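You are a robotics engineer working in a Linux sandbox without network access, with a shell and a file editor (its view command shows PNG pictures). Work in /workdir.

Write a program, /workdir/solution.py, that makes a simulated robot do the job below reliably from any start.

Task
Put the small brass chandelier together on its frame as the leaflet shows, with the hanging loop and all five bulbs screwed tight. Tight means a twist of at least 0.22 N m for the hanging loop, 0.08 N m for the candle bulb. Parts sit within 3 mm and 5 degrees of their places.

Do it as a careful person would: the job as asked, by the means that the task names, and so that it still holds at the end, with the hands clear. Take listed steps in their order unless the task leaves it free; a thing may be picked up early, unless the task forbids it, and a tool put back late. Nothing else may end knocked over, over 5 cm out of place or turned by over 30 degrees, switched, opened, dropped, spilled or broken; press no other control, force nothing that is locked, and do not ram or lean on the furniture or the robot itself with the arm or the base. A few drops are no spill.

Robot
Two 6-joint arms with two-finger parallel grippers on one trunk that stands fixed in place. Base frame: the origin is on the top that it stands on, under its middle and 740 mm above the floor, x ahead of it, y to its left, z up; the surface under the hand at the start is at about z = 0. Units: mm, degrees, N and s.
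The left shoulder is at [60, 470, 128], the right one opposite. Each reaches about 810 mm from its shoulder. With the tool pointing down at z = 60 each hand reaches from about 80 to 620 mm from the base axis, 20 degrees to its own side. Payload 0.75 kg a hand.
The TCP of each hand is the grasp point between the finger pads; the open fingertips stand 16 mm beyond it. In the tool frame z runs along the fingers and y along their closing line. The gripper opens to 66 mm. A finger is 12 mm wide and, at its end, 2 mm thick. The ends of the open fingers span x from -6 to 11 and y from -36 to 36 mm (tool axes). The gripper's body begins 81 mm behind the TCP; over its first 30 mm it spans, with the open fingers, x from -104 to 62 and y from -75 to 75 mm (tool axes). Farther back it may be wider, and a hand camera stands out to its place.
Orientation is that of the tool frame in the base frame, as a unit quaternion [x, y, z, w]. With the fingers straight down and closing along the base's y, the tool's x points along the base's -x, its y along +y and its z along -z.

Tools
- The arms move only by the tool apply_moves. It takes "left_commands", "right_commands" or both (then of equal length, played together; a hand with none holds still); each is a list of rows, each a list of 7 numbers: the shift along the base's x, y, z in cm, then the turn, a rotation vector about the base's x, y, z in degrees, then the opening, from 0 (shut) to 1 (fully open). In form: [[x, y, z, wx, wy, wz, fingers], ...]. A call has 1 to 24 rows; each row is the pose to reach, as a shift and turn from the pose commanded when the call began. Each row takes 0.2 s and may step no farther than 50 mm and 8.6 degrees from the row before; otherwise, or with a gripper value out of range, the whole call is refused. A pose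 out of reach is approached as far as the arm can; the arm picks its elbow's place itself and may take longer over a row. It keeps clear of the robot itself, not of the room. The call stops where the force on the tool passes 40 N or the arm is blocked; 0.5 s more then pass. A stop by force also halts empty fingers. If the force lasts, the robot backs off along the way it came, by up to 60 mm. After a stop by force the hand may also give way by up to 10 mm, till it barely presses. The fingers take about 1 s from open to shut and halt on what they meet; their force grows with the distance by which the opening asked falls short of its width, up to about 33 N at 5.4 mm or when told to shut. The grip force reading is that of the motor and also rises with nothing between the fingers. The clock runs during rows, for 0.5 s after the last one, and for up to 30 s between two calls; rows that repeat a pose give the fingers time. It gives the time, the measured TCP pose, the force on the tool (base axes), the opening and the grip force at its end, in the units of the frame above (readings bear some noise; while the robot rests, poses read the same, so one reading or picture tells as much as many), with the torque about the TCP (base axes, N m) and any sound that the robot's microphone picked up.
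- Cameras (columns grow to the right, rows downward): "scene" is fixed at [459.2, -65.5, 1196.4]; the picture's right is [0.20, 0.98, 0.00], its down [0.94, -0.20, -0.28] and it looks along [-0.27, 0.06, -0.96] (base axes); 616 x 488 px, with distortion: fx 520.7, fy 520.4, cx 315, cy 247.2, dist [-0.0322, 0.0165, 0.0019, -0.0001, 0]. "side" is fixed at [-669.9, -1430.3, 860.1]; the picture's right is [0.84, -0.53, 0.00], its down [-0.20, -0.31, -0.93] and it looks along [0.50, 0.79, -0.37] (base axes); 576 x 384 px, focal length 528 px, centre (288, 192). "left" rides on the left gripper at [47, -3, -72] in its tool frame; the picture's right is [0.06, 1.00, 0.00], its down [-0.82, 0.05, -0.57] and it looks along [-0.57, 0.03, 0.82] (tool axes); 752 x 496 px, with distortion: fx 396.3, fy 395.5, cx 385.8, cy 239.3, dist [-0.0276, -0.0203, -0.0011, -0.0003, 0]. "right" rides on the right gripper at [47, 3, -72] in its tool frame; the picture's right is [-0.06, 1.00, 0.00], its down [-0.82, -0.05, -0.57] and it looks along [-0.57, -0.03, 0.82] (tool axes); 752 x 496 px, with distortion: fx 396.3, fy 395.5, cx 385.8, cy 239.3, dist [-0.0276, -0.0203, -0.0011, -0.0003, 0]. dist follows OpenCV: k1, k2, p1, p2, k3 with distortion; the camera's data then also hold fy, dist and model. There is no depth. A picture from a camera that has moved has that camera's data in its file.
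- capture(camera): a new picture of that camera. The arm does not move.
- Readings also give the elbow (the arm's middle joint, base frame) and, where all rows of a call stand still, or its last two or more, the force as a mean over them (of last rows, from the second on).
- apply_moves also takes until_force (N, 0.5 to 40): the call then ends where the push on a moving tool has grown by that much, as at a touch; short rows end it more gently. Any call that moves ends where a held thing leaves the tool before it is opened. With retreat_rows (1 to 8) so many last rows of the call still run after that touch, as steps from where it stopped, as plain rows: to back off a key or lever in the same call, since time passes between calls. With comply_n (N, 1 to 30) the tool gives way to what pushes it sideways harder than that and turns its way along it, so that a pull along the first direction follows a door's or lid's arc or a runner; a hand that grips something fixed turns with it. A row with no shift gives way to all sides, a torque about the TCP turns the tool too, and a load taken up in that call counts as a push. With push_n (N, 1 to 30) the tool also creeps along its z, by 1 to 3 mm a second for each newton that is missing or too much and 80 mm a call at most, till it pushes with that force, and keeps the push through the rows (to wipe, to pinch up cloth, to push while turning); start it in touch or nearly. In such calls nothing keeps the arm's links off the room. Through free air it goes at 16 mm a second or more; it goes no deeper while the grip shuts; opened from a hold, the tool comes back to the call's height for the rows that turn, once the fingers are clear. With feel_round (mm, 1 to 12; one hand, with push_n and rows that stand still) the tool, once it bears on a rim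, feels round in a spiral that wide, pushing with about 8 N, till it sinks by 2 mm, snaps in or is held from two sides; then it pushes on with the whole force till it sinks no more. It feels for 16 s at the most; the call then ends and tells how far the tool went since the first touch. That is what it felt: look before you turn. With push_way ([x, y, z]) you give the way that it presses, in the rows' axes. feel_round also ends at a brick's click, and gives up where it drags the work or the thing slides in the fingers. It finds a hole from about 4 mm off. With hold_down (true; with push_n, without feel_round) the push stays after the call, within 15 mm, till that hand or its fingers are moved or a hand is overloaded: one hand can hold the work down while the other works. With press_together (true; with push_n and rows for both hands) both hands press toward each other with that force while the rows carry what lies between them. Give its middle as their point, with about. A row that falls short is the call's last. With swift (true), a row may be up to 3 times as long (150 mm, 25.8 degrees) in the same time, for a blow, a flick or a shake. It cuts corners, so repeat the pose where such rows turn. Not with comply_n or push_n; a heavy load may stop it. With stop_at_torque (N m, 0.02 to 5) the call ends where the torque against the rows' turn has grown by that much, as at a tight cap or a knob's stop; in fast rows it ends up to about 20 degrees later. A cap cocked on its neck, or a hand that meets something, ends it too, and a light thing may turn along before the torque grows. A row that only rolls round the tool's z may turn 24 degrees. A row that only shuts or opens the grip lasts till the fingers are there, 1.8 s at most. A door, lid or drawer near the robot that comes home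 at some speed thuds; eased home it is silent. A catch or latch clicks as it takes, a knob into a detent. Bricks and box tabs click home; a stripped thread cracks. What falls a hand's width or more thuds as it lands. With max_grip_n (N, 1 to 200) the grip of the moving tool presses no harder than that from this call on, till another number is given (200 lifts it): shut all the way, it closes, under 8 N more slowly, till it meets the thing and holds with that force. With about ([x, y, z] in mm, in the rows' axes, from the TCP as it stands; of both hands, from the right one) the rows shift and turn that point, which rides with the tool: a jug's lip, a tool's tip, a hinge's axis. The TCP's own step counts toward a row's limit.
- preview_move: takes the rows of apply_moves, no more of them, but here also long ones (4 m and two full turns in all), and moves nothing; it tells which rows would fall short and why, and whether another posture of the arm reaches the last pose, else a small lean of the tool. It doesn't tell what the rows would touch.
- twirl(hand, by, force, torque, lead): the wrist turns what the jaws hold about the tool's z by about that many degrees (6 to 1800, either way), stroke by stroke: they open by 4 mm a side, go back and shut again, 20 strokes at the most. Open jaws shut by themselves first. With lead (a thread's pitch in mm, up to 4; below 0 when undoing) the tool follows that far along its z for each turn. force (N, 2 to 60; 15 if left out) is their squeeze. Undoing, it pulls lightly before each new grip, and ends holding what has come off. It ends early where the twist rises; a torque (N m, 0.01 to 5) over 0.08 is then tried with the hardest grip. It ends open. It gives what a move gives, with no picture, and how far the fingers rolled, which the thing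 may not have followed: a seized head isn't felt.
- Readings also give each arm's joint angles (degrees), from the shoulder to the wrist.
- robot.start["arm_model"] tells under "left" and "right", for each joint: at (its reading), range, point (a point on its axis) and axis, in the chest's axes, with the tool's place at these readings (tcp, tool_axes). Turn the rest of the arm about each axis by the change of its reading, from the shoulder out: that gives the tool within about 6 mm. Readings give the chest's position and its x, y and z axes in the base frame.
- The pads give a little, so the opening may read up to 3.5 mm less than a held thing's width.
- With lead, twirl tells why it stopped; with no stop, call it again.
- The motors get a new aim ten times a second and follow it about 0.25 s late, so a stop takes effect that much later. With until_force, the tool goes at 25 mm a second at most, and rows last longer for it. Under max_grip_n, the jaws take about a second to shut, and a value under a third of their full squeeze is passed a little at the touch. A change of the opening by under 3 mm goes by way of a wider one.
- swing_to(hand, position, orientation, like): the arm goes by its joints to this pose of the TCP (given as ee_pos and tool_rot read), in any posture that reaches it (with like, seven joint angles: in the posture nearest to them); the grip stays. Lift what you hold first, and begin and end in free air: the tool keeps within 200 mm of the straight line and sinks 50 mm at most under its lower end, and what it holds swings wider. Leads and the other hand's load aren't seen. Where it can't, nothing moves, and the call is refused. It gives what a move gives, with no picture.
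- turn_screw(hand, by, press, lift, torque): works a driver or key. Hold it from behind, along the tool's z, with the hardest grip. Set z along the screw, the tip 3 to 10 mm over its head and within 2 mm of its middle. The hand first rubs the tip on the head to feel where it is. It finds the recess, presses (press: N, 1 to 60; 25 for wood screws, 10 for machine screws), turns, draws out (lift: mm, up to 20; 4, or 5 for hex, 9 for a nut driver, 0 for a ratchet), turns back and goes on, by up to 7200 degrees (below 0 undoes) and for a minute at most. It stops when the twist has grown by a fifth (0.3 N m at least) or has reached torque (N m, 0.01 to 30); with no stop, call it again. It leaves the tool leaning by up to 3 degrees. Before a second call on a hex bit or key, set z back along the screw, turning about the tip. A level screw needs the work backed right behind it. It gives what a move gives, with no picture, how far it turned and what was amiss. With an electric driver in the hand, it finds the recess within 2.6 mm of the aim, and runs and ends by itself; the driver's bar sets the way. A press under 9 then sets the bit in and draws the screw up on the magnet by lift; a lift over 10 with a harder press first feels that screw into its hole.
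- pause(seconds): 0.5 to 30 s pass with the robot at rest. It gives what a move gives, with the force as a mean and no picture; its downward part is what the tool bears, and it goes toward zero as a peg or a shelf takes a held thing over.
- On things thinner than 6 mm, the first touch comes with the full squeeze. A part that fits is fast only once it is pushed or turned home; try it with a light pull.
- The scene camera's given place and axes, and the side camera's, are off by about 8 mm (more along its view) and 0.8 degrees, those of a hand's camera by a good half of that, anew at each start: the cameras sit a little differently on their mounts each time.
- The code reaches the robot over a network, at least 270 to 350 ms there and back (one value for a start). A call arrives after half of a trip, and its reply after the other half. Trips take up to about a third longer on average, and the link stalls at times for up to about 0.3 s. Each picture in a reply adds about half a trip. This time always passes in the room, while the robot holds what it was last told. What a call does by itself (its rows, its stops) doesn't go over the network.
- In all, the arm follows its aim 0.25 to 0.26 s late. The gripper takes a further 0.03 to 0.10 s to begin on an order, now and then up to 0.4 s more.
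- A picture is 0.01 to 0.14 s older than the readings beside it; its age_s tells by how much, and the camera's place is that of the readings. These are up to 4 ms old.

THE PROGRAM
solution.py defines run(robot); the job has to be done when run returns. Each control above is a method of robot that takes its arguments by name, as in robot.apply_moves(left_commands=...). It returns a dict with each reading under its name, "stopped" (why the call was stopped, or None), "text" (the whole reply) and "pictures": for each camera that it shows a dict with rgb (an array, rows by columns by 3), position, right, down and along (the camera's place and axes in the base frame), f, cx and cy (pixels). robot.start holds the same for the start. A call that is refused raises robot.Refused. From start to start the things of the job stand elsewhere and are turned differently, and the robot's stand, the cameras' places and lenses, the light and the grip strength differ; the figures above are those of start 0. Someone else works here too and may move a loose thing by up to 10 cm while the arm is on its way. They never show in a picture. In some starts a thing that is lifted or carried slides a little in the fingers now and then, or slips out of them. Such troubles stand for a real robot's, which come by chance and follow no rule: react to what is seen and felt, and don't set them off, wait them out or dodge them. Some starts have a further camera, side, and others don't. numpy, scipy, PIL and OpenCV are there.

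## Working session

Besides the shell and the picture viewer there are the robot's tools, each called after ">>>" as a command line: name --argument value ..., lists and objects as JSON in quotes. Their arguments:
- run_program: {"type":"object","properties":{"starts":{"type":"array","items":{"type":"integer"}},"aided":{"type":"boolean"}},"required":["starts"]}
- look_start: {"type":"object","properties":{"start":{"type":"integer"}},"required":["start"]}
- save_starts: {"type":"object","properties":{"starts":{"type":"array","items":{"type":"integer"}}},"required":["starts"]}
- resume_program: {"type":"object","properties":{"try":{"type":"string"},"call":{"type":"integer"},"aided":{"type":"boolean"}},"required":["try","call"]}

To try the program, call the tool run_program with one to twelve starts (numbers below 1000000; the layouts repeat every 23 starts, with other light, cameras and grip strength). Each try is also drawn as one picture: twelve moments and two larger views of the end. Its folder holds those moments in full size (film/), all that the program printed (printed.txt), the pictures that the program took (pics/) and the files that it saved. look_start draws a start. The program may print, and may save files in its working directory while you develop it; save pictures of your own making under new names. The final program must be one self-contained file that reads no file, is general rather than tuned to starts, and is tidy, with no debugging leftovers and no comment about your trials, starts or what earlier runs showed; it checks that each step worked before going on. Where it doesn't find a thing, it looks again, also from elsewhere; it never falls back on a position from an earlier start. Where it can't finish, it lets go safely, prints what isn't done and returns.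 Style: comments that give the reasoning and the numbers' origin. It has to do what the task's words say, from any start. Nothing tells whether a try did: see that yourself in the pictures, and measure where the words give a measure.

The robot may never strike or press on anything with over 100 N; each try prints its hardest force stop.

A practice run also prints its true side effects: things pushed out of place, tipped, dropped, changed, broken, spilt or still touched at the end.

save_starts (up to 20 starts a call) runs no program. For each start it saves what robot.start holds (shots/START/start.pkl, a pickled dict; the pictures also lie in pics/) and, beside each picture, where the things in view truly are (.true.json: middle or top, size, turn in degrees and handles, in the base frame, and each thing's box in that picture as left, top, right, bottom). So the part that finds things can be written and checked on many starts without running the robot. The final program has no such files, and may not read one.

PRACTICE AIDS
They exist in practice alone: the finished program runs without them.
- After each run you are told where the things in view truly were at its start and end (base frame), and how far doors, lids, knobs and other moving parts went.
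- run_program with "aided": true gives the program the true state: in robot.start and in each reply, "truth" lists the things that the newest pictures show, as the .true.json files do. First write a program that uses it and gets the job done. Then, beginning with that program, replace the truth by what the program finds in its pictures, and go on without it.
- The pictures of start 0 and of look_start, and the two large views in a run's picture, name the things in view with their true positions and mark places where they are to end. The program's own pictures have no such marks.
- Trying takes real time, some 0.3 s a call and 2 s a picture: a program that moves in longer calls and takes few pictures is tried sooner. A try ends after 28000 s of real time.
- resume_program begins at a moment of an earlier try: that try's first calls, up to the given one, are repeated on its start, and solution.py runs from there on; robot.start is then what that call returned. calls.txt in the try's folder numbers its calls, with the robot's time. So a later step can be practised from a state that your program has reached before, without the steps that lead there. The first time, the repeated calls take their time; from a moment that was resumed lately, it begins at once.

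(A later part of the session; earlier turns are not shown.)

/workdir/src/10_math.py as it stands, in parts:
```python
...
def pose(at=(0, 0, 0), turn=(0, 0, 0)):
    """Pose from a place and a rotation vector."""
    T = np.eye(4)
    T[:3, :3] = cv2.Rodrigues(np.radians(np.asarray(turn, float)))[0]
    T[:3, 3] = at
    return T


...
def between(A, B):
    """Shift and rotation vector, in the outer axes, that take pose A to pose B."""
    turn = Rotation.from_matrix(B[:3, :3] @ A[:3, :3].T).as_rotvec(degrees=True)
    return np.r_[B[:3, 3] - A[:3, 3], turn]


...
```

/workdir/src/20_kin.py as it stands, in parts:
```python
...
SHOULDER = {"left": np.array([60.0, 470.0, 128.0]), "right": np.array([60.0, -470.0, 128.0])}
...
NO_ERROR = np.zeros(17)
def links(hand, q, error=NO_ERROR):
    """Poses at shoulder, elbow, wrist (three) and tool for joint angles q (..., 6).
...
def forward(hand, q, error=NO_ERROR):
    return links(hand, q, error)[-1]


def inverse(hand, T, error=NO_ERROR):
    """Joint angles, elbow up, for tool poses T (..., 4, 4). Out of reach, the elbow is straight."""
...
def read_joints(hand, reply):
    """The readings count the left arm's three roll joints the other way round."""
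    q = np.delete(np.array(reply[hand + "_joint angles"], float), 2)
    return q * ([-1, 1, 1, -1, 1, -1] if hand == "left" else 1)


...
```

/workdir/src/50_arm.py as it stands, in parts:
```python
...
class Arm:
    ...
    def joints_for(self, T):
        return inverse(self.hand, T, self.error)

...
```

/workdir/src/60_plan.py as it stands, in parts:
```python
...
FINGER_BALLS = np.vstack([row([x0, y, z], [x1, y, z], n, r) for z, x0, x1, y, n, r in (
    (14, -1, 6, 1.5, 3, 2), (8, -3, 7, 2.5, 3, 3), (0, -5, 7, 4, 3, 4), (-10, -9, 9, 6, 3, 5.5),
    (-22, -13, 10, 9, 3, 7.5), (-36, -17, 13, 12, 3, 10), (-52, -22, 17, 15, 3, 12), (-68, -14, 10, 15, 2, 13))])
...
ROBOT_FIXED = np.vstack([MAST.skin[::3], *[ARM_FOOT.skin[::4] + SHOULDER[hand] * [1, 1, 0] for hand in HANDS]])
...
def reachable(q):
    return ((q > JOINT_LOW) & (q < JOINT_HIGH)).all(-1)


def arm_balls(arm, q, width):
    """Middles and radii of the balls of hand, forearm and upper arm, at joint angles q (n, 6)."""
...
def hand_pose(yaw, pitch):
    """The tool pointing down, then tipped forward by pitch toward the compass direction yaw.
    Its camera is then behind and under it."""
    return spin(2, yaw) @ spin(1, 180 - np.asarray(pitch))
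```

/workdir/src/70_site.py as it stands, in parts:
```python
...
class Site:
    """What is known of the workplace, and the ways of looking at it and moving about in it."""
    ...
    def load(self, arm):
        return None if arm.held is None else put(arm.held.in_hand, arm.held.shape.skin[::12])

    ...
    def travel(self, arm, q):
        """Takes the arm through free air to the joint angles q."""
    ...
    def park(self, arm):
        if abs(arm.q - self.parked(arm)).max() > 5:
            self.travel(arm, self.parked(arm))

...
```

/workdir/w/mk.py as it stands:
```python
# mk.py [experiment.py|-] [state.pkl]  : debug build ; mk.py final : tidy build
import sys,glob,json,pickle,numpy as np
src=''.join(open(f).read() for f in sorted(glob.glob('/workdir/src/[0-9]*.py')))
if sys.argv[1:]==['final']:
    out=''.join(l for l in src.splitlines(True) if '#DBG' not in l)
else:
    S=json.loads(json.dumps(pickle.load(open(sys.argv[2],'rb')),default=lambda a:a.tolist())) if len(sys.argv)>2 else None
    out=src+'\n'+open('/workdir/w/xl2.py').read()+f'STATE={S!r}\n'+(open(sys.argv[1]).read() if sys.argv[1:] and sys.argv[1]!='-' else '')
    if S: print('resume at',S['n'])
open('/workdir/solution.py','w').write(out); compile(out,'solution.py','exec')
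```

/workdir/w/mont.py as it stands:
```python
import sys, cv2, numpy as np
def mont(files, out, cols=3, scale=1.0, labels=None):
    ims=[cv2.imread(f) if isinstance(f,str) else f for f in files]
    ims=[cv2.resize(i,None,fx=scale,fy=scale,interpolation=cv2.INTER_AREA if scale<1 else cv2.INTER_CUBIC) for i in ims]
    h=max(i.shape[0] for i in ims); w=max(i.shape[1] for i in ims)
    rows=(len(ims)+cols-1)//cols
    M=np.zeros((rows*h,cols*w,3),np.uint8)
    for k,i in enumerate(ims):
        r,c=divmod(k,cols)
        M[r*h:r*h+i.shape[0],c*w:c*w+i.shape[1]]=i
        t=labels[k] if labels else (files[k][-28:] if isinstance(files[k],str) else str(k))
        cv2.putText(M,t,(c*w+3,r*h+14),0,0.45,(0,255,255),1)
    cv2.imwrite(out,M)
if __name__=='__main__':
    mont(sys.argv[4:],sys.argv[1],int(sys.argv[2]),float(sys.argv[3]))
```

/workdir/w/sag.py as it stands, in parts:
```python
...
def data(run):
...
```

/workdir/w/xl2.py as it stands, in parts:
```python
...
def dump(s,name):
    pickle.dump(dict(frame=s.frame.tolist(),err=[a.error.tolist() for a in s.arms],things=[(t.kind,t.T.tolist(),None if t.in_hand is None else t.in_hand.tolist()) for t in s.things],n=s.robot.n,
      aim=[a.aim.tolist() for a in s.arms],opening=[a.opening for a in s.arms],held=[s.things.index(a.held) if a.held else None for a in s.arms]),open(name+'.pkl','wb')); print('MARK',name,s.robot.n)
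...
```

>>> run_program --starts '[0,19]' --aided true

```text
start 0: the program ran to its end; ended at 1902 s after 836 calls; force stops 0; side effects: none; picture: runs/025_start0/film.png
truly, at the start (base frame, mm): brass column middle [379.0, 128.0, 41.0], turned -98.0 degrees; brass crown middle [371.0, 381.0, 12.0], turned -87.0 degrees; candle sleeve middle [223.0, 453.0, 29.0], turned -75.0 degrees; candle sleeve middle [67.0, 191.0, 29.0], turned -119.0 degrees; candle sleeve middle [190.0, 303.0, 29.0], turned -53.0 degrees; candle sleeve middle [135.0, 310.0, 29.0], turned -106.0 degrees; candle sleeve middle [297.0, 242.0, 29.0], turned -117.0 degrees; hanging loop middle [313.0, 314.0, 27.0], turned -109.0 degrees; candle bulb middle [291.0, -203.0, 52.0], turned -110.0 degrees; candle bulb middle [269.0, -265.0, 52.0], turned -110.0 degrees; candle bulb middle [247.0, -328.0, 52.0], turned -110.0 degrees; candle bulb middle [342.0, -256.0, 52.0], turned -110.0 degrees; candle bulb middle [320.0, -319.0, 52.0], turned -110.0 degrees; bulb holder middle [300.0, -276.0, 11.0], turned -110.0 degrees; leaflet middle [547.0, -286.0, 133.0], turned -90.0 degrees
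truly, at the end (base frame, mm): brass column middle [300.0, 10.0, 127.0], turned -134.0 degrees; brass crown middle [300.0, 11.0, 180.0], turned -79.0 degrees; candle sleeve middle [254.0, 150.0, 123.0], turned 91.0 degrees; candle sleeve middle [420.0, -77.0, 123.0], turned -138.0 degrees; candle sleeve middle [419.0, 97.0, 123.0], turned -39.0 degrees; candle sleeve middle [152.0, 10.0, 123.0], turned 105.0 degrees; candle sleeve middle [254.0, -131.0, 123.0], turned -6.0 degrees; hanging loop middle [300.0, 10.0, 219.0], turned -54.0 degrees; candle bulb middle [420.0, -77.0, 182.0], turned -123.0 degrees; candle bulb middle [152.0, 10.0, 182.0], turned 67.0 degrees; candle bulb middle [254.0, -131.0, 182.0], turned 29.0 degrees; candle bulb middle [254.0, 151.0, 182.0], turned -99.0 degrees; candle bulb middle [420.0, 97.0, 182.0], turned -114.0 degrees; bulb holder middle [300.0, -277.0, 11.0], turned -110.0 degrees; leaflet middle [547.0, -286.0, 133.0], turned -90.0 degrees; tall side middle [270.0, 724.0, 51.0], turned 0.0 degrees
84] est-truth [4.8 3.  0.2] tilt 0
756  spot [-0.1 -0.8 -0.3 -0.3  0.1 -0. ] 228 0.86 [k85] est-truth [ 4.7  2.5 -0.1] tilt 0
762  shut 32.5 [ 0.9  2.2  1.4  0.4 -0.3  0.3] 
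764  held [ 0.3  1.3 -0.8  0.4 -0.4 -1.6] 163 0.93 [k86] est-truth [4.5 2.  0. ] tilt 1
767  held [-0.1  0.   0.3  0.1  0.3 -0.2] 163 0.92 [k87] est-truth [ 3.6  2.4 -0.7] tilt 1
767  local [ 0.   0.1  0.1  0.   0.  -0. ] 364 0.9 [k88]
773    over [ 0.6 -0.3  6. ] tilt [-0.1 -0.2] F [ 0.  -0.9  0.2] w 32.2 
774    down [-0.6 -0.2 -6.1] tilt [0.2 0.2] F [-2.1 -3.6  9.6] w 32.2 
776    turned [ 0.1  0.3 -6.8] tilt [-0.3 -0.1] F [-1.9 -5.3  2.8] w 32.2 
777    pulled [-0.8 -0.8 -6.5] tilt [0.8 1.1] F [  2.    0.5 -16.2] w 32.2 
780  stroke 330.0 right -30.0 0 
784  spot [ 0.4 -0.1 -0.4 -0.1  0.  -0. ] 88 0.91 [k89] est-truth [ 4.2  2.4 -0. ] tilt 0
786  spot [ 0.2 -0.2 -0.4  0.1 -0.2  0. ] 196 0.96 [k90] est-truth [ 4.3  2.2 -0.4] tilt 0
788   shut 32.4 [0.4 0.3 0.8 0.2 0.  0.5] [-4.  3. -1.] 
790   swept -30.0 -344.94 [ 0.1  0.5 -0.9  0.  -0.2  0. ] [2.9 4.7 0.9] [2. 4. 3.] 32.4 
796   shut 33.0 [-0.6 -0.4 -1.3 -0.1  0.2  0.1] [-2.  4.  0.] 
798   swept -30.0 -344.8 [-0.2 -0.4 -3.1 -0.7  0.4  0. ] [-2.2 -3.4 -6.9] [ 8. -6.  3.] 33.0 
804   shut 32.4 [-0.1 -0.  -2.1  0.2  0.  -0.2] [-8. 10. -1.] 
806   swept -30.0 -344.49 [-0.1  0.4 -1.2 -0.1  0.1  0. ] [  0.1   0.4 -10.7] [ 2. -5.  7.] 32.3 
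812   shut 32.9 [ 0.  -0.1 -1.6 -0.1 -0.1  0.3] [-8.  3.  0.] 
  STOP 813 stopped in row 9 (right hand): the torque grew by the amount asked; the commanded pose is now the measured one
814   swept -30.0 -95.23 [-0.6 -0.  -1.7  0.3  0.   0. ] [0.5 1.3 2.4] [-10.   8. -11.] 32.9 
815    try 3 [21. -9. 15.] 32.9 -0.91 
816    try 6 [14. -6. 14.] 32.9 -3.83 
817    try 9 [16. -6. 18.] 32.9 -6.66 
818    try 12 [ 7.  2. 13.] 32.9 -9.97 
819    try 15 [-3. -7. 12.] 32.5 -13.41 
824   shut 32.5 [ 0.8  0.5 -1.3 -0.1 -0.3  1.1] [-7.  7.  2.] 
  STOP 825 stopped in row 3 (right hand): the torque grew by the amount asked; the commanded pose is now the measured one
826   swept -30.0 -32.63 [ 0.3  0.5 -1.3 -0.1 -0.3  0. ] [-0.2  0.5  2.8] [ -4.  10. -15.] 32.8 
827    try 3 [  2. -11.  16.] 32.8 -0.72 
828    try 6 [ -7. -18.  18.] 32.8 -3.67 
829    try 9 [ 2. -7. 18.] 33.1 -6.42 
830    try 12 [-5.  3. 22.] 32.9 -9.21 
834  spot [ 0.3 -0.4 -0.  -0.1 -0.  -0. ] 87 0.94 [k91] est-truth [ 4.1  2.1 -0.2] tilt 0
834 DONE bulb 5 [  0.3  -0.4  -0.   -0.1  -0.1 -41.8] 
The chandelier is put together.
cpu 173 calls 836

start 19: the program ran to its end; ended at 1231 s after 553 calls; force stops 0; side effects: none; picture: runs/025_start19/film.png
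truly, at the start (base frame, mm): brass column middle [375.0, 201.0, 41.0], turned -126.0 degrees; brass crown middle [425.0, 351.0, 12.0], turned -54.0 degrees; candle sleeve middle [123.0, 243.0, 12.0], turned 110.0 degrees; candle sleeve middle [43.0, 252.0, 29.0], turned -93.0 degrees; candle sleeve middle [186.0, 295.0, 29.0], turned -109.0 degrees; candle sleeve middle [145.0, 347.0, 29.0], turned -89.0 degrees; candle sleeve middle [179.0, 173.0, 29.0], turned -86.0 degrees; hanging loop middle [354.0, 463.0, 27.0], turned -61.0 degrees; candle bulb middle [214.0, -256.0, 52.0], turned -58.0 degrees; candle bulb middle [249.0, -312.0, 52.0], turned -58.0 degrees; candle bulb middle [283.0, -368.0, 52.0], turned -58.0 degrees; candle bulb middle [288.0, -249.0, 52.0], turned -58.0 degrees; candle bulb middle [322.0, -306.0, 52.0], turned -58.0 degrees; bulb holder middle [277.0, -295.0, 11.0], turned -58.0 degrees; leaflet middle [552.0, -263.0, 133.0], turned -89.0 degrees
truly, at the end (base frame, mm): brass column middle [300.0, 10.0, 127.0], turned 16.0 degrees; brass crown middle [300.0, 10.0, 180.0], turned 142.0 degrees; candle sleeve middle [123.0, 243.0, 12.0], turned 110.0 degrees; candle sleeve middle [420.0, 97.0, 123.0], turned 171.0 degrees; candle sleeve middle [254.0, -131.0, 123.0], turned -168.0 degrees; candle sleeve middle [145.0, 347.0, 29.0], turned -89.0 degrees; candle sleeve middle [420.0, -76.0, 123.0], turned -159.0 degrees; hanging loop middle [300.0, 10.0, 219.0], turned -2.0 degrees; candle bulb middle [214.0, -256.0, 52.0], turned -58.0 degrees; candle bulb middle [249.0, -312.0, 52.0], turned -58.0 degrees; candle bulb middle [283.0, -368.0, 52.0], turned -58.0 degrees; candle bulb middle [288.0, -249.0, 52.0], turned -58.0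 degrees; candle bulb middle [322.0, -306.0, 52.0], turned -58.0 degrees; bulb holder middle [277.0, -295.0, 11.0], turned -58.0 degrees; leaflet middle [552.0, -263.0, 133.0], turned -89.0 degrees; tall side middle [270.0, 724.0, 51.0], turned 0.0 degrees
0. ] 112 0.97 [k53] est-truth [-3.7  2.  -1.5] tilt 0
  TEXT 489 left hand out of reach, approached as far as the arm can: row 1 (row 1: the arm would meet the robot's body; short by 26.0 mm and 1.0 degrees)
  TEXT 491 left hand out of reach, approached as far as the arm can: row 1 (row 1: the arm would meet the robot's body; short by 25.0 mm and 1.0 degrees)
  TEXT 493 left hand out of reach, approached as far as the arm can: row 1 (row 1: the arm would meet the robot's body; short by 24.0 mm and 1.0 degrees)
  TEXT 495 left hand out of reach, approached as far as the arm can: row 1 (row 1: the arm would meet the robot's body; short by 25.0 mm and 1.0 degrees)
  TEXT 497 left hand out of reach, approached as far as the arm can: row 1 (row 1: the arm would meet the robot's body; short by 25.0 mm and 1.0 degrees)
500  shut 0.0 [-22.  -11.6  39.2   0.6  -0.2   0. ] 
sleeve 4: the sleeve is not where it was; looking for it
517 found sleeve [141.6 350.5  28.6] up 1.0 score 0.47 404 0.83 
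517 GRIP sleeve 4 left [141.6 350.5  -0.2] yaw,pitch,placing (30.0 45.0 21.09) score 41.11 
520  spot [-0.5 -1.4 -0.9  0.1 -0.2  0. ] 108 1.0 [k54] est-truth [-4.1  2.1 -1.3] tilt 0
  TEXT 521 left hand out of reach, approached as far as the arm can: row 2 (row 2: the arm would meet the robot's body; short by 9.0 mm and 0.0 degrees)
523  spot [ 0.2 -0.1 -0.   0.1 -0.   0. ] 112 0.97 [k55] est-truth [-3.9  1.9 -1.3] tilt 0
  TEXT 524 left hand out of reach, approached as far as the arm can: row 1 (row 1: the arm would meet the robot's body; short by 27.0 mm and 1.0 degrees)
  TEXT 526 left hand out of reach, approached as far as the arm can: row 1 (row 1: the arm would meet the robot's body; short by 27.0 mm and 1.0 degrees)
  TEXT 528 left hand out of reach, approached as far as the arm can: row 1 (row 1: the arm would meet the robot's body; short by 27.0 mm and 1.0 degrees)
  TEXT 530 left hand out of reach, approached as far as the arm can: row 1 (row 1: the arm would meet the robot's body; short by 27.0 mm and 1.0 degrees)
  TEXT 532 left hand out of reach, approached as far as the arm can: row 1 (row 1: the arm would meet the robot's body; short by 27.0 mm and 1.0 degrees)
535  shut 0.0 [-25.5 -12.4  40.6   1.1  -0.7  -0.4] 
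sleeve 4: the sleeve is not where it was; looking for it
553 found sleeve [142.  350.5  28.5] up 1.0 score 0.44 404 0.85 
Stopped: the sleeve 4 could not be fitted. Not done: sleeve 4, sleeve 5, bulb 1, bulb 2, bulb 3, bulb 4, bulb 5
cpu 233 calls 553
```

```bash
cd /workdir; grep -v -E 'spot|held|local|found|shut' runs/025_start0/printed.txt | cut -c1-140 | sed -n '1,62p'; echo; grep -E 'try|STOP|TEXT|DONE|felt' runs/025_start0/printed.txt | cut -c1-90 | sed -n '12,200p' | grep -v STOP | awk '/try/{printf "%s ", $0; next}{print}' | sed 's/ \+/ /g; s/[0-9]* try//g' | cut -c1-420
```

```text
27 frame [303.4  12.1   0. ] [1, 1, 1, 1, 1, 1, 1, 1, 1, 1, 1, 1] 
27 leaflet 0.29 [ 551.7 -281.6] -89.59 576 0.7 
58 holder [ 293.9 -270.7   -0.1] 725 0.38 
58 GRIP column left [382.1 131.   -0.4] yaw,pitch,placing (-30.0 30.0 17.15) score 28.97 
76    over [ 0.  -0.   3.5] tilt [ 0.1 -0.1] F [-1.5  2.1 -2. ] w 42.5 
77    down [ 1.6 -0.3 -8.3] tilt [0.  0.3] F [ 0.7 -2.2 -0.6] w 42.5 
78    home [   1.4   -1.3 -116.3] tilt [-0.3  0.4] F [-0.6  0.1  6. ] w 42.3 
82 DONE column [ -0.6   0.2  -0.8  -0.2   0.2 -97.5] 
82 GRIP crown left [373.2 383.9  -0.1] yaw,pitch,placing (-127.5 35.0 21.5) score 35.47 
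101    over [-0.5  0.3  4. ] tilt [ 0.1 -0.2] F [ 1.4 -1.9 -0.7] w 52.5 
102    down [-1.  -0.8  1. ] tilt [-0.4  1.1] F [ 3.1 -3.1  5.5] w 52.5 
  TEXT 103 the left tool went since the first touch: [2.0, -1.9, -34.6]
104    felt [  1.2  -3.  -33.4] tilt [-0.6  2.1] F [ 1.2 -1.   1.7] w 52.5 
105    home [  0.9  -2.3 -33.8] tilt [-0.   0.4] F [-2.3  1.   1.2] w 52.5 
109 DONE crown [  0.7   1.1   0.5  -0.4  -0.2 -52.5] 
109 GRIP hanging loop left [315.2 316.3  -0. ] yaw,pitch,placing (-180 45.0 21.3) score 42.8 
130    over [-0.4 -0.6  5.6] tilt [0.1 0.1] F [-0.3 -1.1 -1.6] w 6.0 
131    down [ 0.8 -0.3 -0.8] tilt [-0.8  0.5] F [-0.1 -2.4  6.9] w 6.0 
  TEXT 132 the left tool went since the first touch: [0.0, 0.1, -0.5]
132    felt [ 1.3 -1.  -1.2] tilt [-1.2  1.5] F [-1.1 -0.6  6.8] w 6.0 
134    turned [ 1.7 -2.1 -1.1] tilt [-1.8  1.1] F [ 4.4 -8.   7.1] w 6.0 
135    pulled [ 1.4 -1.2 -0.7] tilt [-1.3 -0.6] F [  7.  -15.2  -4.6] w 6.0 
138  stroke 165.0 left 15.0 45 
151   swept -90.0 -134.69 [ 0.7 -0.1  1.1 -0.7 -0.3 -0. ] [-2.3  0.4  0.8] [-10.  -9.  15.] 5.9 
159   swept 15.0 -135.04 [-1.5 -2.4 -1.  -0.4 -0.4 -0. ] [-3.   1.1 -0.1] [-8. -8. 10.] 6.1 
165   swept 15.0 -134.53 [-1.1 -1.9 -0.2 -0.1 -0.3  0. ] [-2.6  1.4  0.6] [-3. -2. 13.] 6.0 
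171   swept 15.0 -134.74 [-1.2 -1.8 -0.6 -0.4 -0.5  0. ] [-2.8  0.5  0.4] [-11.  -1.   7.] 5.9 
177   swept 15.0 -134.72 [-0.7 -1.3 -0.2 -0.3 -0.4  0. ] [-2.7  2.3 -0.3] [-9. -3.  8.] 6.3 
183   swept 15.0 -135.03 [-1.5 -2.1 -0.9 -0.4 -0.4 -0. ] [-2.5  0.9 -0.4] [ -1. -10.  10.] 6.0 
189   swept 15.0 -134.83 [-0.5 -1.2 -0.5 -0.4 -0.4  0. ] [-2.4  2.3  0.7] [-1. -8. 11.] 6.2 
195   swept 15.0 -134.74 [-1.3 -1.8 -1.  -0.5 -0.4 -0. ] [-2.9  0.6 -0.1] [ -4. -12.  11.] 6.3 
201   swept 15.0 -134.87 [-2.5 -2.9 -0.4 -0.8 -0.4 -0. ] [-1.6 -2.1  0. ] [-10.  -7.  14.] 5.8 
207   swept 15.0 -134.53 [-1.2 -2.  -1.2 -0.2 -0.2  0. ] [-2.5  1.8 -0.4] [ -4. -11.  12.] 6.1 
213   swept 15.0 -134.69 [-2.1 -2.4  0.  -0.6 -0.4 -0. ] [-1.6 -0.5 -0.6] [-9. -6.  9.] 5.9 
219   swept 15.0 -134.47 [-2.1 -2.4 -0.2 -0.5 -0.2 -0. ] [-2.3  1.3  0. ] [-13.  -8.  12.] 6.0 
  STOP 225 stopped in row 11 (left hand): the torque grew by the amount asked; the commanded pose is now the measured one
226   swept 15.0 -55.44 [ 0.6 -2.1  0.2 -0.7  0.4  0. ] [-0.  -0.7  0. ] [-12.  13.   9.] 6.5 
227    try 3 [ 4. 16. 24.] 6.6 -2.37 
228    try 6 [ 7. -7. 55.] 7.1 -5.17 
232 DONE hanging loop [ -0.3   0.5   0.1  -0.1  -0.1 -59.5] 
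232 GRIP sleeve 1 right [ 70.3 193.   -0.1] yaw,pitch,placing (112.5 45.0 21.1) score 41.19 
247    over [0.2 0.2 3.9] tilt [0.1 0.1] F [1.1 0.4 1.6] w 23.2 
248    down [ 0.1  1.8 -7.2] tilt [ 0.2 -0.2] F [-0.6 -1.1  1. ] w 23.1 
249    home [ -0.4   2.  -58.7] tilt [-0.1 -0.6] F [-4.2 -4.5  5.2] w 23.1 
253 DONE sleeve 1 [ -0.4  -1.3   0.2   0.1  -0.1 -45. ] 
253 GRIP sleeve 2 left [299.7 244.3  -0.1] yaw,pitch,placing (-150.0 45.0 21.02) score 42.52 
273    over [-0.   0.4  3.9] tilt [0.1 0.1] F [ 0.4 -6.9 -0.2] w 23.1 
274    down [ 1.3 -0.8 -3.6] tilt [-0.2  0.8] F [ 1.5 -1.7  1.3] w 23.1 
275    home [  3.2  -3.2 -46.1] tilt [-0.9  2.1] F [ 3.5 -9.5  4.8] w 23.1 
283    over [3.  1.9 5.7] tilt [-0.2 -0.3] F [-0.7  6.1 -1.4] w 23.1 
284    down [ 1.7 -0.8 -6.7] tilt [-0.2  0.2] F [ 0.4 -2.4  1.5] w 23.1 
285    home [  2.5  -2.1 -55.8] tilt [-0.2  0.8] F [ 1.7 -4.2  2.5] w 23.1 
289 DONE sleeve 2 [ -0.3  -0.2  -0.4  -0.2  -0.1 157.5] 
289 GRIP sleeve 3 left [192.3 305.4  -0. ] yaw,pitch,placing (-127.5 45.0 21.06) score 42.32 
308    over [-0.2 -0.   2.3] tilt [0.2 0.1] F [ 1.3 -1.  -0.6] w 23.0 
309    down [ 0.8 -0.5 -1.8] tilt [-0.   0.7] F [ 1.5  1.  10.7] w 23.0 
  TEXT 310 the left tool went since the first touch: [-1.1, -5.2, -57.5]
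311    felt [ -0.2  -4.9 -59.7] tilt [-0.2 -0.5] F [-0.2 -0.1  0.1] w 23.0 
312    home [ -0.8  -4.9 -59.3] tilt [0.  0.7] F [ 9.1 -7.3  3.4] w 23.2 
316 DONE sleeve 3 [  0.1   1.8   0.2   0.1   0.1 -82.5] 
316 GRIP sleeve 4 left [137.6 311.9  -0.1] yaw,pitch,placing (15.0 45.0 21.09) score 41.82 
  TEXT 323 left hand out of reach, approached as far as the arm can: row 1 (row 1: the arm would meet the robot's body; short by 6.0 mm and 

253 DONE sleeve 1 [ -0.4 -1.3 0.2 0.1 -0.1 -45. ] 
289 DONE sleeve 2 [ -0.3 -0.2 -0.4 -0.2 -0.1 157.5] 
 TEXT 310 the left tool went since the first touch: [-1.1, -5.2, -57.5]
311 felt [ -0.2 -4.9 -59.7] tilt [-0.2 -0.5] F [-0.2 -0.1 0.1] w 23.0 
316 DONE sleeve 3 [ 0.1 1.8 0.2 0.1 0.1 -82.5] 
 TEXT 323 left hand out of reach, approached as far as the arm can: row 1 (row 1: the arm
 TEXT 325 left hand out of reach, approached as far as the arm can: row 1 (row 1: the arm
 TEXT 327 left hand out of reach, approached as far as the arm can: row 1 (row 1: the arm
 TEXT 329 left hand out of reach, approached as far as the arm can: row 1 (row 1: the arm
 TEXT 331 left hand out of reach, approached as far as the arm can: row 1 (row 1: the arm
351 DONE sleeve 4 [ 0.7 0.9 0.2 -0.2 0.1 -15. ] 
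 TEXT 356 left hand out of reach, approached as far as the arm can: row 5 (row 5: the arm
 TEXT 359 left hand out of reach, approached as far as the arm can: row 1 (row 1: the arm
 TEXT 361 left hand out of reach, approached as far as the arm can: row 1 (row 1: the arm
 TEXT 363 left hand out of reach, approached as far as the arm can: row 1 (row 1: the arm
 TEXT 365 left hand out of reach, approached as far as the arm can: row 1 (row 1: the arm
 TEXT 367 left hand out of reach, approached as far as the arm can: row 1 (row 1: the arm
 TEXT 383 the left tool went since the first touch: [0.9, 1.7, -10.2]
384 felt [ 1.3 -0.8 -11.6] tilt [-0.4 1.9] F [-1. -0. -0.6] w 23.3 
389 DONE sleeve 5 [ 0.8 1.2 0.1 -0.2 0.2 -15. ] 
 3 [10. 5. 15.] 32.6 -0.92  6 [ 3. 10. 10.] 32.6 -4.47  9 [ 9. -3. 5.] 32.4 -7.55  12 [ 6. 5. 17.] 32.0 -9.83  15 [ 8. 5. 15.] 32.0 -12.85  3 [-12. 3. 23.] 33.1 -0.8 490 DONE bulb 1 [ -0.6 0. 0.6 -0. 0.1 -24.2] 
 3 [ 7. 6. 15.] 32.4 -1.34  6 [ 9. 7. 18.] 32.4 -4.2  9 [ 7. 3. 22.] 32.7 -6.6 565 DONE bulb 2 [ 0.1 0. -0.2 0. -0.1 -76.2] 
 3 [20. -4. 17.] 32.2 -1.72  6 [ 14. -10. 16.] 32.3 -4.39  9 [ 7. -9. 25.] 32.3 -6.98 658 DONE bulb 3 [-0.1 -0.3 0.7 -0. -0.2 74.1] 
 3 [15. -2. 17.] 32.8 -1.21  6 [12. -1. 16.] 32.8 -4.02  9 [-8. 6. 16.] 32.9 -7.11  12 [-10. 6. 17.] 32.9 -9.93  15 [ 9. -3. 10.] 32.6 -13.36  3 [18. 6. 14.] 32.5 -0.66  6 [12. 7. 18.] 32.5 -3.68  9 [-6. 9. 17.] 32.7 -7.08  12 [-1. 6. 24.] 32.8 -9.54 750 DONE bulb 4 [ 0.2 -0.1 0. 0. 0. 41.5] 
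 3 [21. -9. 15.] 32.9 -0.91  6 [14. -6. 14.] 32.9 -3.83  9 [16. -6. 18.] 32.9 -6.66  12 [ 7. 2. 13.] 32.9 -9.97  15 [-3. -7. 12.] 32.5 -13.41  3 [ 2. -11. 16.] 32.8 -0.72  6 [ -7. -18. 18.] 32.8 -3.67  9 [ 2. -7. 18.] 33.1 -6.42  12 [-5. 3. 22.] 32.9 -9.21 834 DONE bulb 5 [ 0.3 -0.4 -0. -0.1 -0.1 -41.8] 
```

```bash
cd /workdir; grep -E 'GRIP|TEXT|trying|looking|felt|try' runs/025_start19/printed.txt | cut -c1-170 | head -30
```

```text
56 GRIP column left [374.4 206.3  -0.4] yaw,pitch,placing (-142.5 45.0 21.38) score 42.88 
80 GRIP crown left [422.4 357.4  -0.1] yaw,pitch,placing (37.5 35.0 21.5) score 35.5 
  TEXT 103 the left tool went since the first touch: [2.8, 0.5, -34.8]
104    felt [  1.8  -0.6 -34.9] tilt [0.5 0.6] F [-1.9  2.1 -1.3] w 52.5 
109 GRIP hanging loop left [350.7 469.2  -0.1] yaw,pitch,placing (-180 45.0 21.18) score 42.68 
  TEXT 129 the left tool went since the first touch: [0.2, 0.6, -0.9]
129    felt [ 1.8 -0.3 -3.2] tilt [-2.   1.6] F [-0.2 -1.6  6.9] w 5.8 
225    try 3 [ 3. -6. 37.] 2.9 -1.53 
226    try 6 [-7. -4. 45.] 3.2 -4.28 
227    try 9 [ -6. -11.  48.] 3.8 -7.34 
231 GRIP sleeve 1 left [178.2 176.7  -0.1] yaw,pitch,placing (-22.5 55.0 19.57) score 41.07 
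  TEXT 262 the left tool went since the first touch: [2.6, 2.0, -57.9]
263    felt [  2.6  -0.4 -59.6] tilt [-0.9  2.8] F [ 0.7 -0.9  0.1] w 23.5 
268 GRIP sleeve 2 left [183.3 299.   -0.1] yaw,pitch,placing (30.0 45.0 21.02) score 42.52 
313 GRIP sleeve 3 left [ 41.7 254.3  -0. ] yaw,pitch,placing (-15.0 45.0 21.06) score 42.56 
  TEXT 335 the left tool went since the first touch: [3.7, -0.3, -21.4]
336    felt [  3.   -1.7 -23.2] tilt [-0.   1.1] F [ 0.4 -0.1 -0.1] w 22.9 
341 GRIP sleeve 4 left [141.6 350.3  -0.1] yaw,pitch,placing (30.0 45.0 21.09) score 41.14 
  TEXT 346 left hand out of reach, approached as far as the arm can: row 2 (row 2: the arm would meet the robot's body; short by 7.0 mm and 0.0 degrees)
  TEXT 349 left hand out of reach, approached as far as the arm can: row 1 (row 1: the arm would meet the robot's body; short by 28.0 mm and 1.0 degrees)
  TEXT 351 left hand out of reach, approached as far as the arm can: row 1 (row 1: the arm would meet the robot's body; short by 26.0 mm and 1.0 degrees)
  TEXT 353 left hand out of reach, approached as far as the arm can: row 1 (row 1: the arm would meet the robot's body; short by 27.0 mm and 1.0 degrees)
  TEXT 355 left hand out of reach, approached as far as the arm can: row 1 (row 1: the arm would meet the robot's body; short by 28.0 mm and 1.0 degrees)
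  TEXT 357 left hand out of reach, approached as far as the arm can: row 1 (row 1: the arm would meet the robot's body; short by 26.0 mm and 1.0 degrees)
sleeve 4: the sleeve is not where it was; looking for it
377 GRIP sleeve 4 left [142.2 350.4  -0.4] yaw,pitch,placing (30.0 45.0 21.09) score 41.12 
  TEXT 381 left hand out of reach, approached as far as the arm can: row 2 (row 2: the arm would meet the robot's body; short by 8.0 mm and 0.0 degrees)
  TEXT 384 left hand out of reach, approached as far as the arm can: row 1 (row 1: the arm would meet the robot's body; short by 27.0 mm and 1.0 degrees)
  TEXT 386 left hand out of reach, approached as far as the arm can: row 1 (row 1: the arm would meet the robot's body; short by 28.0 mm and 1.0 degrees)
  TEXT 388 left hand out of reach, approached as far as the arm can: row 1 (row 1: the arm would meet the robot's body; short by 27.0 mm and 1.0 degrees)
```

```bash
cd /workdir; cat > /tmp/t4.py <<'EOF'
import sys; sys.path.insert(0,'/workdir/w')
from dev import *
for run in ('025_start0','025_start19'):
    L=pickle.load(open(f'runs/{run}/log.pkl','rb')); last=-9
    for e in L:
        if "would meet" in e['r'].get('text',''):
            if e['n']-last>8:
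                h='left'; q=read_joints(h,e['r']); T=links(h,q); sh=SHOULDER[h]
                print(run,e['n'],'q',q,'tcp',T[5][:3,3]-sh*[1,1,0],'wrist',T[2][:3,3]-sh*[1,1,0],'elbow',T[1][:3,3]-sh*[1,1,0],'z',T[5][:3,2],'x',T[5][:3,0])
            last=e['n']
    import collections
    c=collections.Counter(e['name'] for e in L); rows=sum(len(e['kw'].get('left_commands') or e['kw'].get('right_commands') or []) for e in L); print(c,rows)
EOF
python3 /tmp/t4.py; python3 - <<'EOF'
import pickle
s=pickle.load(open('/workdir/shots/0/start.pkl','rb')); print(s.keys()); print(s['arm_model']['left'].keys() if isinstance(s['arm_model']['left'],dict) else 0)
EOF
```

```text
025_start0 323 q [-108.4   -4.5  149.2   40.7   70.5 -147.4] tcp [  75.14 -163.2    49.96] wrist [ -66.01 -198.44  186.9 ] elbow [-11.29 -33.95 431.74] z [ 0.71  0.18 -0.69] x [-0.67 -0.14 -0.73]
025_start0 356 q [ -52.3   -7.2  149.5   37.5   73.6 -147.9] tcp [165.14 -22.86  58.1 ] wrist [ 125.3  -162.11  195.72] elbow [ 13.11 -16.96 433.09] z [ 0.2   0.7  -0.69] x [-0.21 -0.66 -0.72]
Counter({'apply_moves': 655, 'capture': 102, 'pause': 79}) 4366
025_start19 346 q [-107.1  -13.8  145.2   24.2   83.5 -146.6] tcp [  45.88 -127.61   84.36] wrist [ -62.12 -201.92  235.14] elbow [  4.05  13.17 433.53] z [ 0.54  0.37 -0.75] x [-0.67 -0.35 -0.65]
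025_start19 381 q [-107.5  -12.8  145.1   24.3   83.5 -146.9] tcp [  45.31 -127.96   82.78] wrist [ -64.18 -203.57  231.82] elbow [  2.54   8.05 433.73] z [ 0.55  0.38 -0.75] x [-0.67 -0.34 -0.66]
025_start19 416 q [-107.4  -12.2  145.1   24.4   83.3 -147. ] tcp [  45.75 -128.13   81.33] wrist [ -64.15 -204.71  229.58] elbow [  1.57   5.   433.8 ] z [ 0.55  0.38 -0.74] x [-0.67 -0.33 -0.67]
025_start19 451 q [-107.   -12.   145.5   24.8   82.1 -146.8] tcp [  47.31 -129.17   78.09] wrist [ -62.4  -204.11  227.31] elbow [  1.22   3.99 433.82] z [ 0.55  0.38 -0.75] x [-0.67 -0.33 -0.66]
025_start19 486 q [-107.2  -12.3  145.3   24.8   83.2 -147.1] tcp [  47.53 -127.88   81.34] wrist [ -63.17 -204.08  229.19] elbow [  1.71   5.52 433.79] z [ 0.55  0.38 -0.74] x [-0.66 -0.33 -0.67]
025_start19 521 q [-108.   -11.7  144.6   24.4   84.  -147.3] tcp [  44.29 -129.32   82.84] wrist [ -67.12 -206.56  229.62] elbow [  0.79   2.45 433.83] z [ 0.56  0.39 -0.73] x [-0.66 -0.33 -0.67]
Counter({'apply_moves': 387, 'capture': 101, 'pause': 65}) 2466
dict_keys(['stopped', 'text', 'time', 'left_ee_pos', 'left_tool_rot', 'left_wrist_force', 'left_moment', 'left_grip_width', 'left_grasp_force', 'left_joint angles', 'left_elbow', 'right_ee_pos', 'right_tool_rot', 'right_wrist_force', 'right_moment', 'right_grip_width', 'right_grasp_force', 'right_joint angles', 'right_elbow', 'chest position', 'chest axes', 'pictures', 'arm_model'])
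dict_keys(['at', 'range', 'point', 'axis', 'slides', 'tcp', 'tool_axes'])
```

```bash
cd /workdir; cat > w/x11.py <<'EOF'
def xrun(robot):
    s=Site(robot); L,R=s.arms; s.floor=200; s.park(R); s.park(L)
    s.travel(L,L.joints_for(pose([270,300,300])@hand_pose(-40,0)))
    rng=np.random.default_rng(1); out=[]
    while len(out)<420:
        if len(out)<300: a=np.radians(rng.uniform(-110,10)); r=rng.uniform(90,200); at=[60+r*np.cos(a),470+r*np.sin(a),rng.uniform(10,200)*rng.random()**.5]
        elif len(out)<360: at=[rng.uniform(30,160),rng.uniform(-20,200),rng.uniform(20,300)]
        else: at=[rng.uniform(150,350),rng.uniform(-260,-100),rng.uniform(150,330)]
        T=pose(at)@hand_pose(rng.uniform(-180,180),rng.uniform(-60,60)); q=inverse('left',T)
        if not reachable(q): continue
        Q=L.aim+(q-L.aim)*(np.linspace(0,1,25)[1:,None]**.6); S=forward('left',L.aim)
        rows=[[*map(float,d[:3]/10),*map(float,d[3:]),.7] for d in [between(S,U) for U in forward('left',Q)]]
        try: r=robot.r.preview_move(left_commands=rows)
        except robot.Refused as e: print(e); continue
        out.append((Q,r['text']))
        if len(out)<4: print(r.keys(),r['text'][:400])
    pickle.dump((out,R.q),open('prev.pkl','wb'))
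EOF
python3 w/mk.py w/x11.py
```

```text
(no output)
```

>>> run_program --starts '[19]' --aided true

```text
start 19: the program ran to its end; ended at 160 s after 423 calls; force stops 0; side effects: none; picture: runs/026_start19/film.png
truly, at the start (base frame, mm): brass column middle [375.0, 201.0, 41.0], turned -126.0 degrees; brass crown middle [425.0, 351.0, 12.0], turned -54.0 degrees; candle sleeve middle [123.0, 243.0, 12.0], turned 110.0 degrees; candle sleeve middle [43.0, 252.0, 29.0], turned -93.0 degrees; candle sleeve middle [186.0, 295.0, 29.0], turned -109.0 degrees; candle sleeve middle [145.0, 347.0, 29.0], turned -89.0 degrees; candle sleeve middle [179.0, 173.0, 29.0], turned -86.0 degrees; hanging loop middle [354.0, 463.0, 27.0], turned -61.0 degrees; candle bulb middle [214.0, -256.0, 52.0], turned -58.0 degrees; candle bulb middle [249.0, -312.0, 52.0], turned -58.0 degrees; candle bulb middle [283.0, -368.0, 52.0], turned -58.0 degrees; candle bulb middle [288.0, -249.0, 52.0], turned -58.0 degrees; candle bulb middle [322.0, -306.0, 52.0], turned -58.0 degrees; bulb holder middle [277.0, -295.0, 11.0], turned -58.0 degrees; leaflet middle [552.0, -263.0, 133.0], turned -89.0 degrees
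truly, at the end (base frame, mm): brass column middle [375.0, 201.0, 41.0], turned -126.0 degrees; brass crown middle [425.0, 351.0, 12.0], turned -54.0 degrees; candle sleeve middle [123.0, 243.0, 12.0], turned 110.0 degrees; candle sleeve middle [43.0, 252.0, 29.0], turned -93.0 degrees; candle sleeve middle [186.0, 295.0, 29.0], turned -109.0 degrees; candle sleeve middle [145.0, 347.0, 29.0], turned -89.0 degrees; candle sleeve middle [179.0, 173.0, 29.0], turned -86.0 degrees; hanging loop middle [354.0, 463.0, 27.0], turned -61.0 degrees; candle bulb middle [214.0, -256.0, 52.0], turned -58.0 degrees; candle bulb middle [249.0, -312.0, 52.0], turned -58.0 degrees; candle bulb middle [283.0, -368.0, 52.0], turned -58.0 degrees; candle bulb middle [288.0, -249.0, 52.0], turned -58.0 degrees; candle bulb middle [322.0, -306.0, 52.0], turned -58.0 degrees; bulb holder middle [277.0, -295.0, 11.0], turned -58.0 degrees; leaflet middle [552.0, -263.0, 133.0], turned -89.0 degrees
dict_keys(['stopped', 'text', 'every row is in reach', 'truth', 'pictures']) every row is in reach
dict_keys(['stopped', 'text', 'left hand would fall short', 'truth', 'pictures']) left hand would fall short: row 19, 20, 21, 22, 23, 24 (row 19: the arm would meet the robot's body; short by 4.0 mm and 1.0 degrees; no clear posture reaches the last pose from here)
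dict_keys(['stopped', 'text', 'every row is in reach', 'truth', 'pictures']) every row is in reach
cpu 3 calls 3
```

```bash
cd /workdir; cat > /tmp/t5.py <<'EOF'
import sys,re,collections; sys.path.insert(0,'/workdir/w')
from dev import *
out,Rq=pickle.load(open('runs/026_start19/prev.pkl','rb'))
C=collections.Counter(); data=[]
for i,(Q,t) in enumerate(out):
    m=re.search(r'\(row (\d+): ([^;]*); short by ([\d.]+) mm',t); grp=0 if i<300 else 1 if i<360 else 2
    C[grp,m.group(2) if m else t[:40]]+=1
    data.append((grp,Q,int(m.group(1))-1 if m else None,m.group(2) if m else None,float(m.group(3)) if m else 0))
print(C)
class A: hand='left'; error=NO_ERROR
tree=cKDTree(ROBOT_FIXED)
def gaps(q):
    hand,fore,up=arm_balls(A,q,46); d=tree.query(hand[0])[0]-hand[1]; n=2*len(FINGER_BALLS)
    du=(np.linalg.norm(hand[0][:,:,None]-up[0][:,None],axis=-1)-hand[1][:,None]-up[1]).min(2)
    return np.c_[d[:,:n].min(1),d[:,n:n+12].min(1),d[:,n+12:n+16].min(1),d[:,n+16:n+20].min(1),d[:,n+20:].min(1),(tree.query(fore[0])[0]-fore[1]).min(1),du.min(1)]
for g in (0,1):
    ok=np.vstack([Q[:k] for grp,Q,k,why,_ in data if grp==g and (k is None or k>0)]); G=gaps(ok); print('group',g,'ok min (fingers rail bracket motors camera forearm upper)',G.min(0),np.quantile(G,.003,axis=0))
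    bad=np.array([Q[k] for grp,Q,k,why,s in data if grp==g and k is not None and 'body' in why]); 
    if len(bad): B=gaps(bad); print(len(bad)); print(np.c_[B,forward('left',bad)[:,2,3]][np.argsort(-B[:,:5].min(1))][:14].round(0))
Rb=arm_balls(type('B',(),dict(hand='right',error=NO_ERROR)),Rq[None],66); rm=np.vstack([m[0] for m,r in Rb]); rr=np.concatenate([r for m,r in Rb])
def g2(q):
    hand,fore,up=arm_balls(A,q,46); return (np.linalg.norm(hand[0][:,:,None]-rm,axis=-1)-hand[1][:,None]-rr).min((1,2))
print('other ok',g2(np.vstack([Q[:k] for grp,Q,k,why,_ in data if grp==2])).min(),'bad',np.sort(g2(np.array([Q[k] for grp,Q,k,why,s in data if grp==2 and k is not None]+[out[0][0][0]]))))
pickle.dump(data,open('/tmp/prev.pkl','wb'))
EOF
python3 /tmp/t5.py
```

```text
Counter({(0, "the arm would meet the robot's body"): 150, (0, 'every row is in reach'): 145, (2, 'every row is in reach'): 51, (1, 'every row is in reach'): 44, (1, "the arm would meet the robot's body"): 13, (2, 'the arm is stretched'): 9, (0, 'joint 6 at its end (1 is at the shoulder)'): 5, (1, 'joint 6 at its end (1 is at the shoulder)'): 3})
group 0 ok min (fingers rail bracket motors camera forearm upper) [ -4.28 -14.96 -22.62   1.46 -13.73  45.79  12.04] [ 6.93  0.15 -0.64 30.32  8.8  66.75 39.14]
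150
[[ 52.  51. 130. 101.  82. 131.  85. 100.]
 [ 53.  50. 112. 104.  94. 119.  87.  62.]
 [ 50.  53. 102. 107. 105. 131.  81.  64.]
 [ 50.  49. 134.  84.  51. 122.  96.  82.]
 [ 52.  49. 106. 101.  85. 113.  83.  49.]
 [ 49. 117. 153. 144. 110. 163. 120.  69.]
 [ 51.  48.  86.  99. 109. 127.  78.  83.]
 [ 47.  60. 108. 113. 101. 133.  84.  58.]
 [ 44.  61.  47.  93. 128. 127.  65.  65.]
 [ 44.  59. 128. 104.  77. 128.  93.  76.]
 [ 54.  44. 108.  96.  94. 119.  83.  63.]
 [ 44.  47.  99.  99.  86. 120.  81.  69.]
 [ 45.  44.  82.  96.  96. 115.  79.  56.]
 [ 43.  44.  43.  84. 125. 119.  73.  60.]]
group 1 ok min (fingers rail bracket motors camera forearm upper) [ -7.77 -19.56 -23.93 -31.47 -13.71 -30.68 122.86] [ -1.77 -17.45 -20.82 -18.83  10.18  -5.56 150.15]
13
[[ 65.  90. 158. 135. 112. 167. 196. 111.]
 [  3.   1.  86.  48.  37.  78. 269.  50.]
 [ -1.  66.  65.  83.  75. 163. 208.  98.]
 [  6. -16.  55.  29.  43.  72. 257.  38.]
 [ -7. -16.  35.  -4.  21.  -7. 198. 115.]
 [-10. -17.  28.   1.  37.  -9. 217. 130.]
 [ 51.  36. -17.  18.  96.  32. 257.  47.]
 [ 17.  -6.  54. -23. -11. -29. 242.  62.]
 [ 34.  33. -24.  38.  95.  51. 269.  67.]
 [ 41.  13. -23. -24.  64.   1. 205. 236.]
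 [ 43.  29. -24.  13.  88.  34. 258.  45.]
 [ 33.  12.  43. -34.  -2.  -2. 269.  35.]
 [ 37.   6.  37. -34.  -8. -32. 166. 112.]]
other ok 132.7208573157969 bad [166.81 172.08 190.39 190.73 201.22 201.78 204.11 217.58 247.43 534.63]
```

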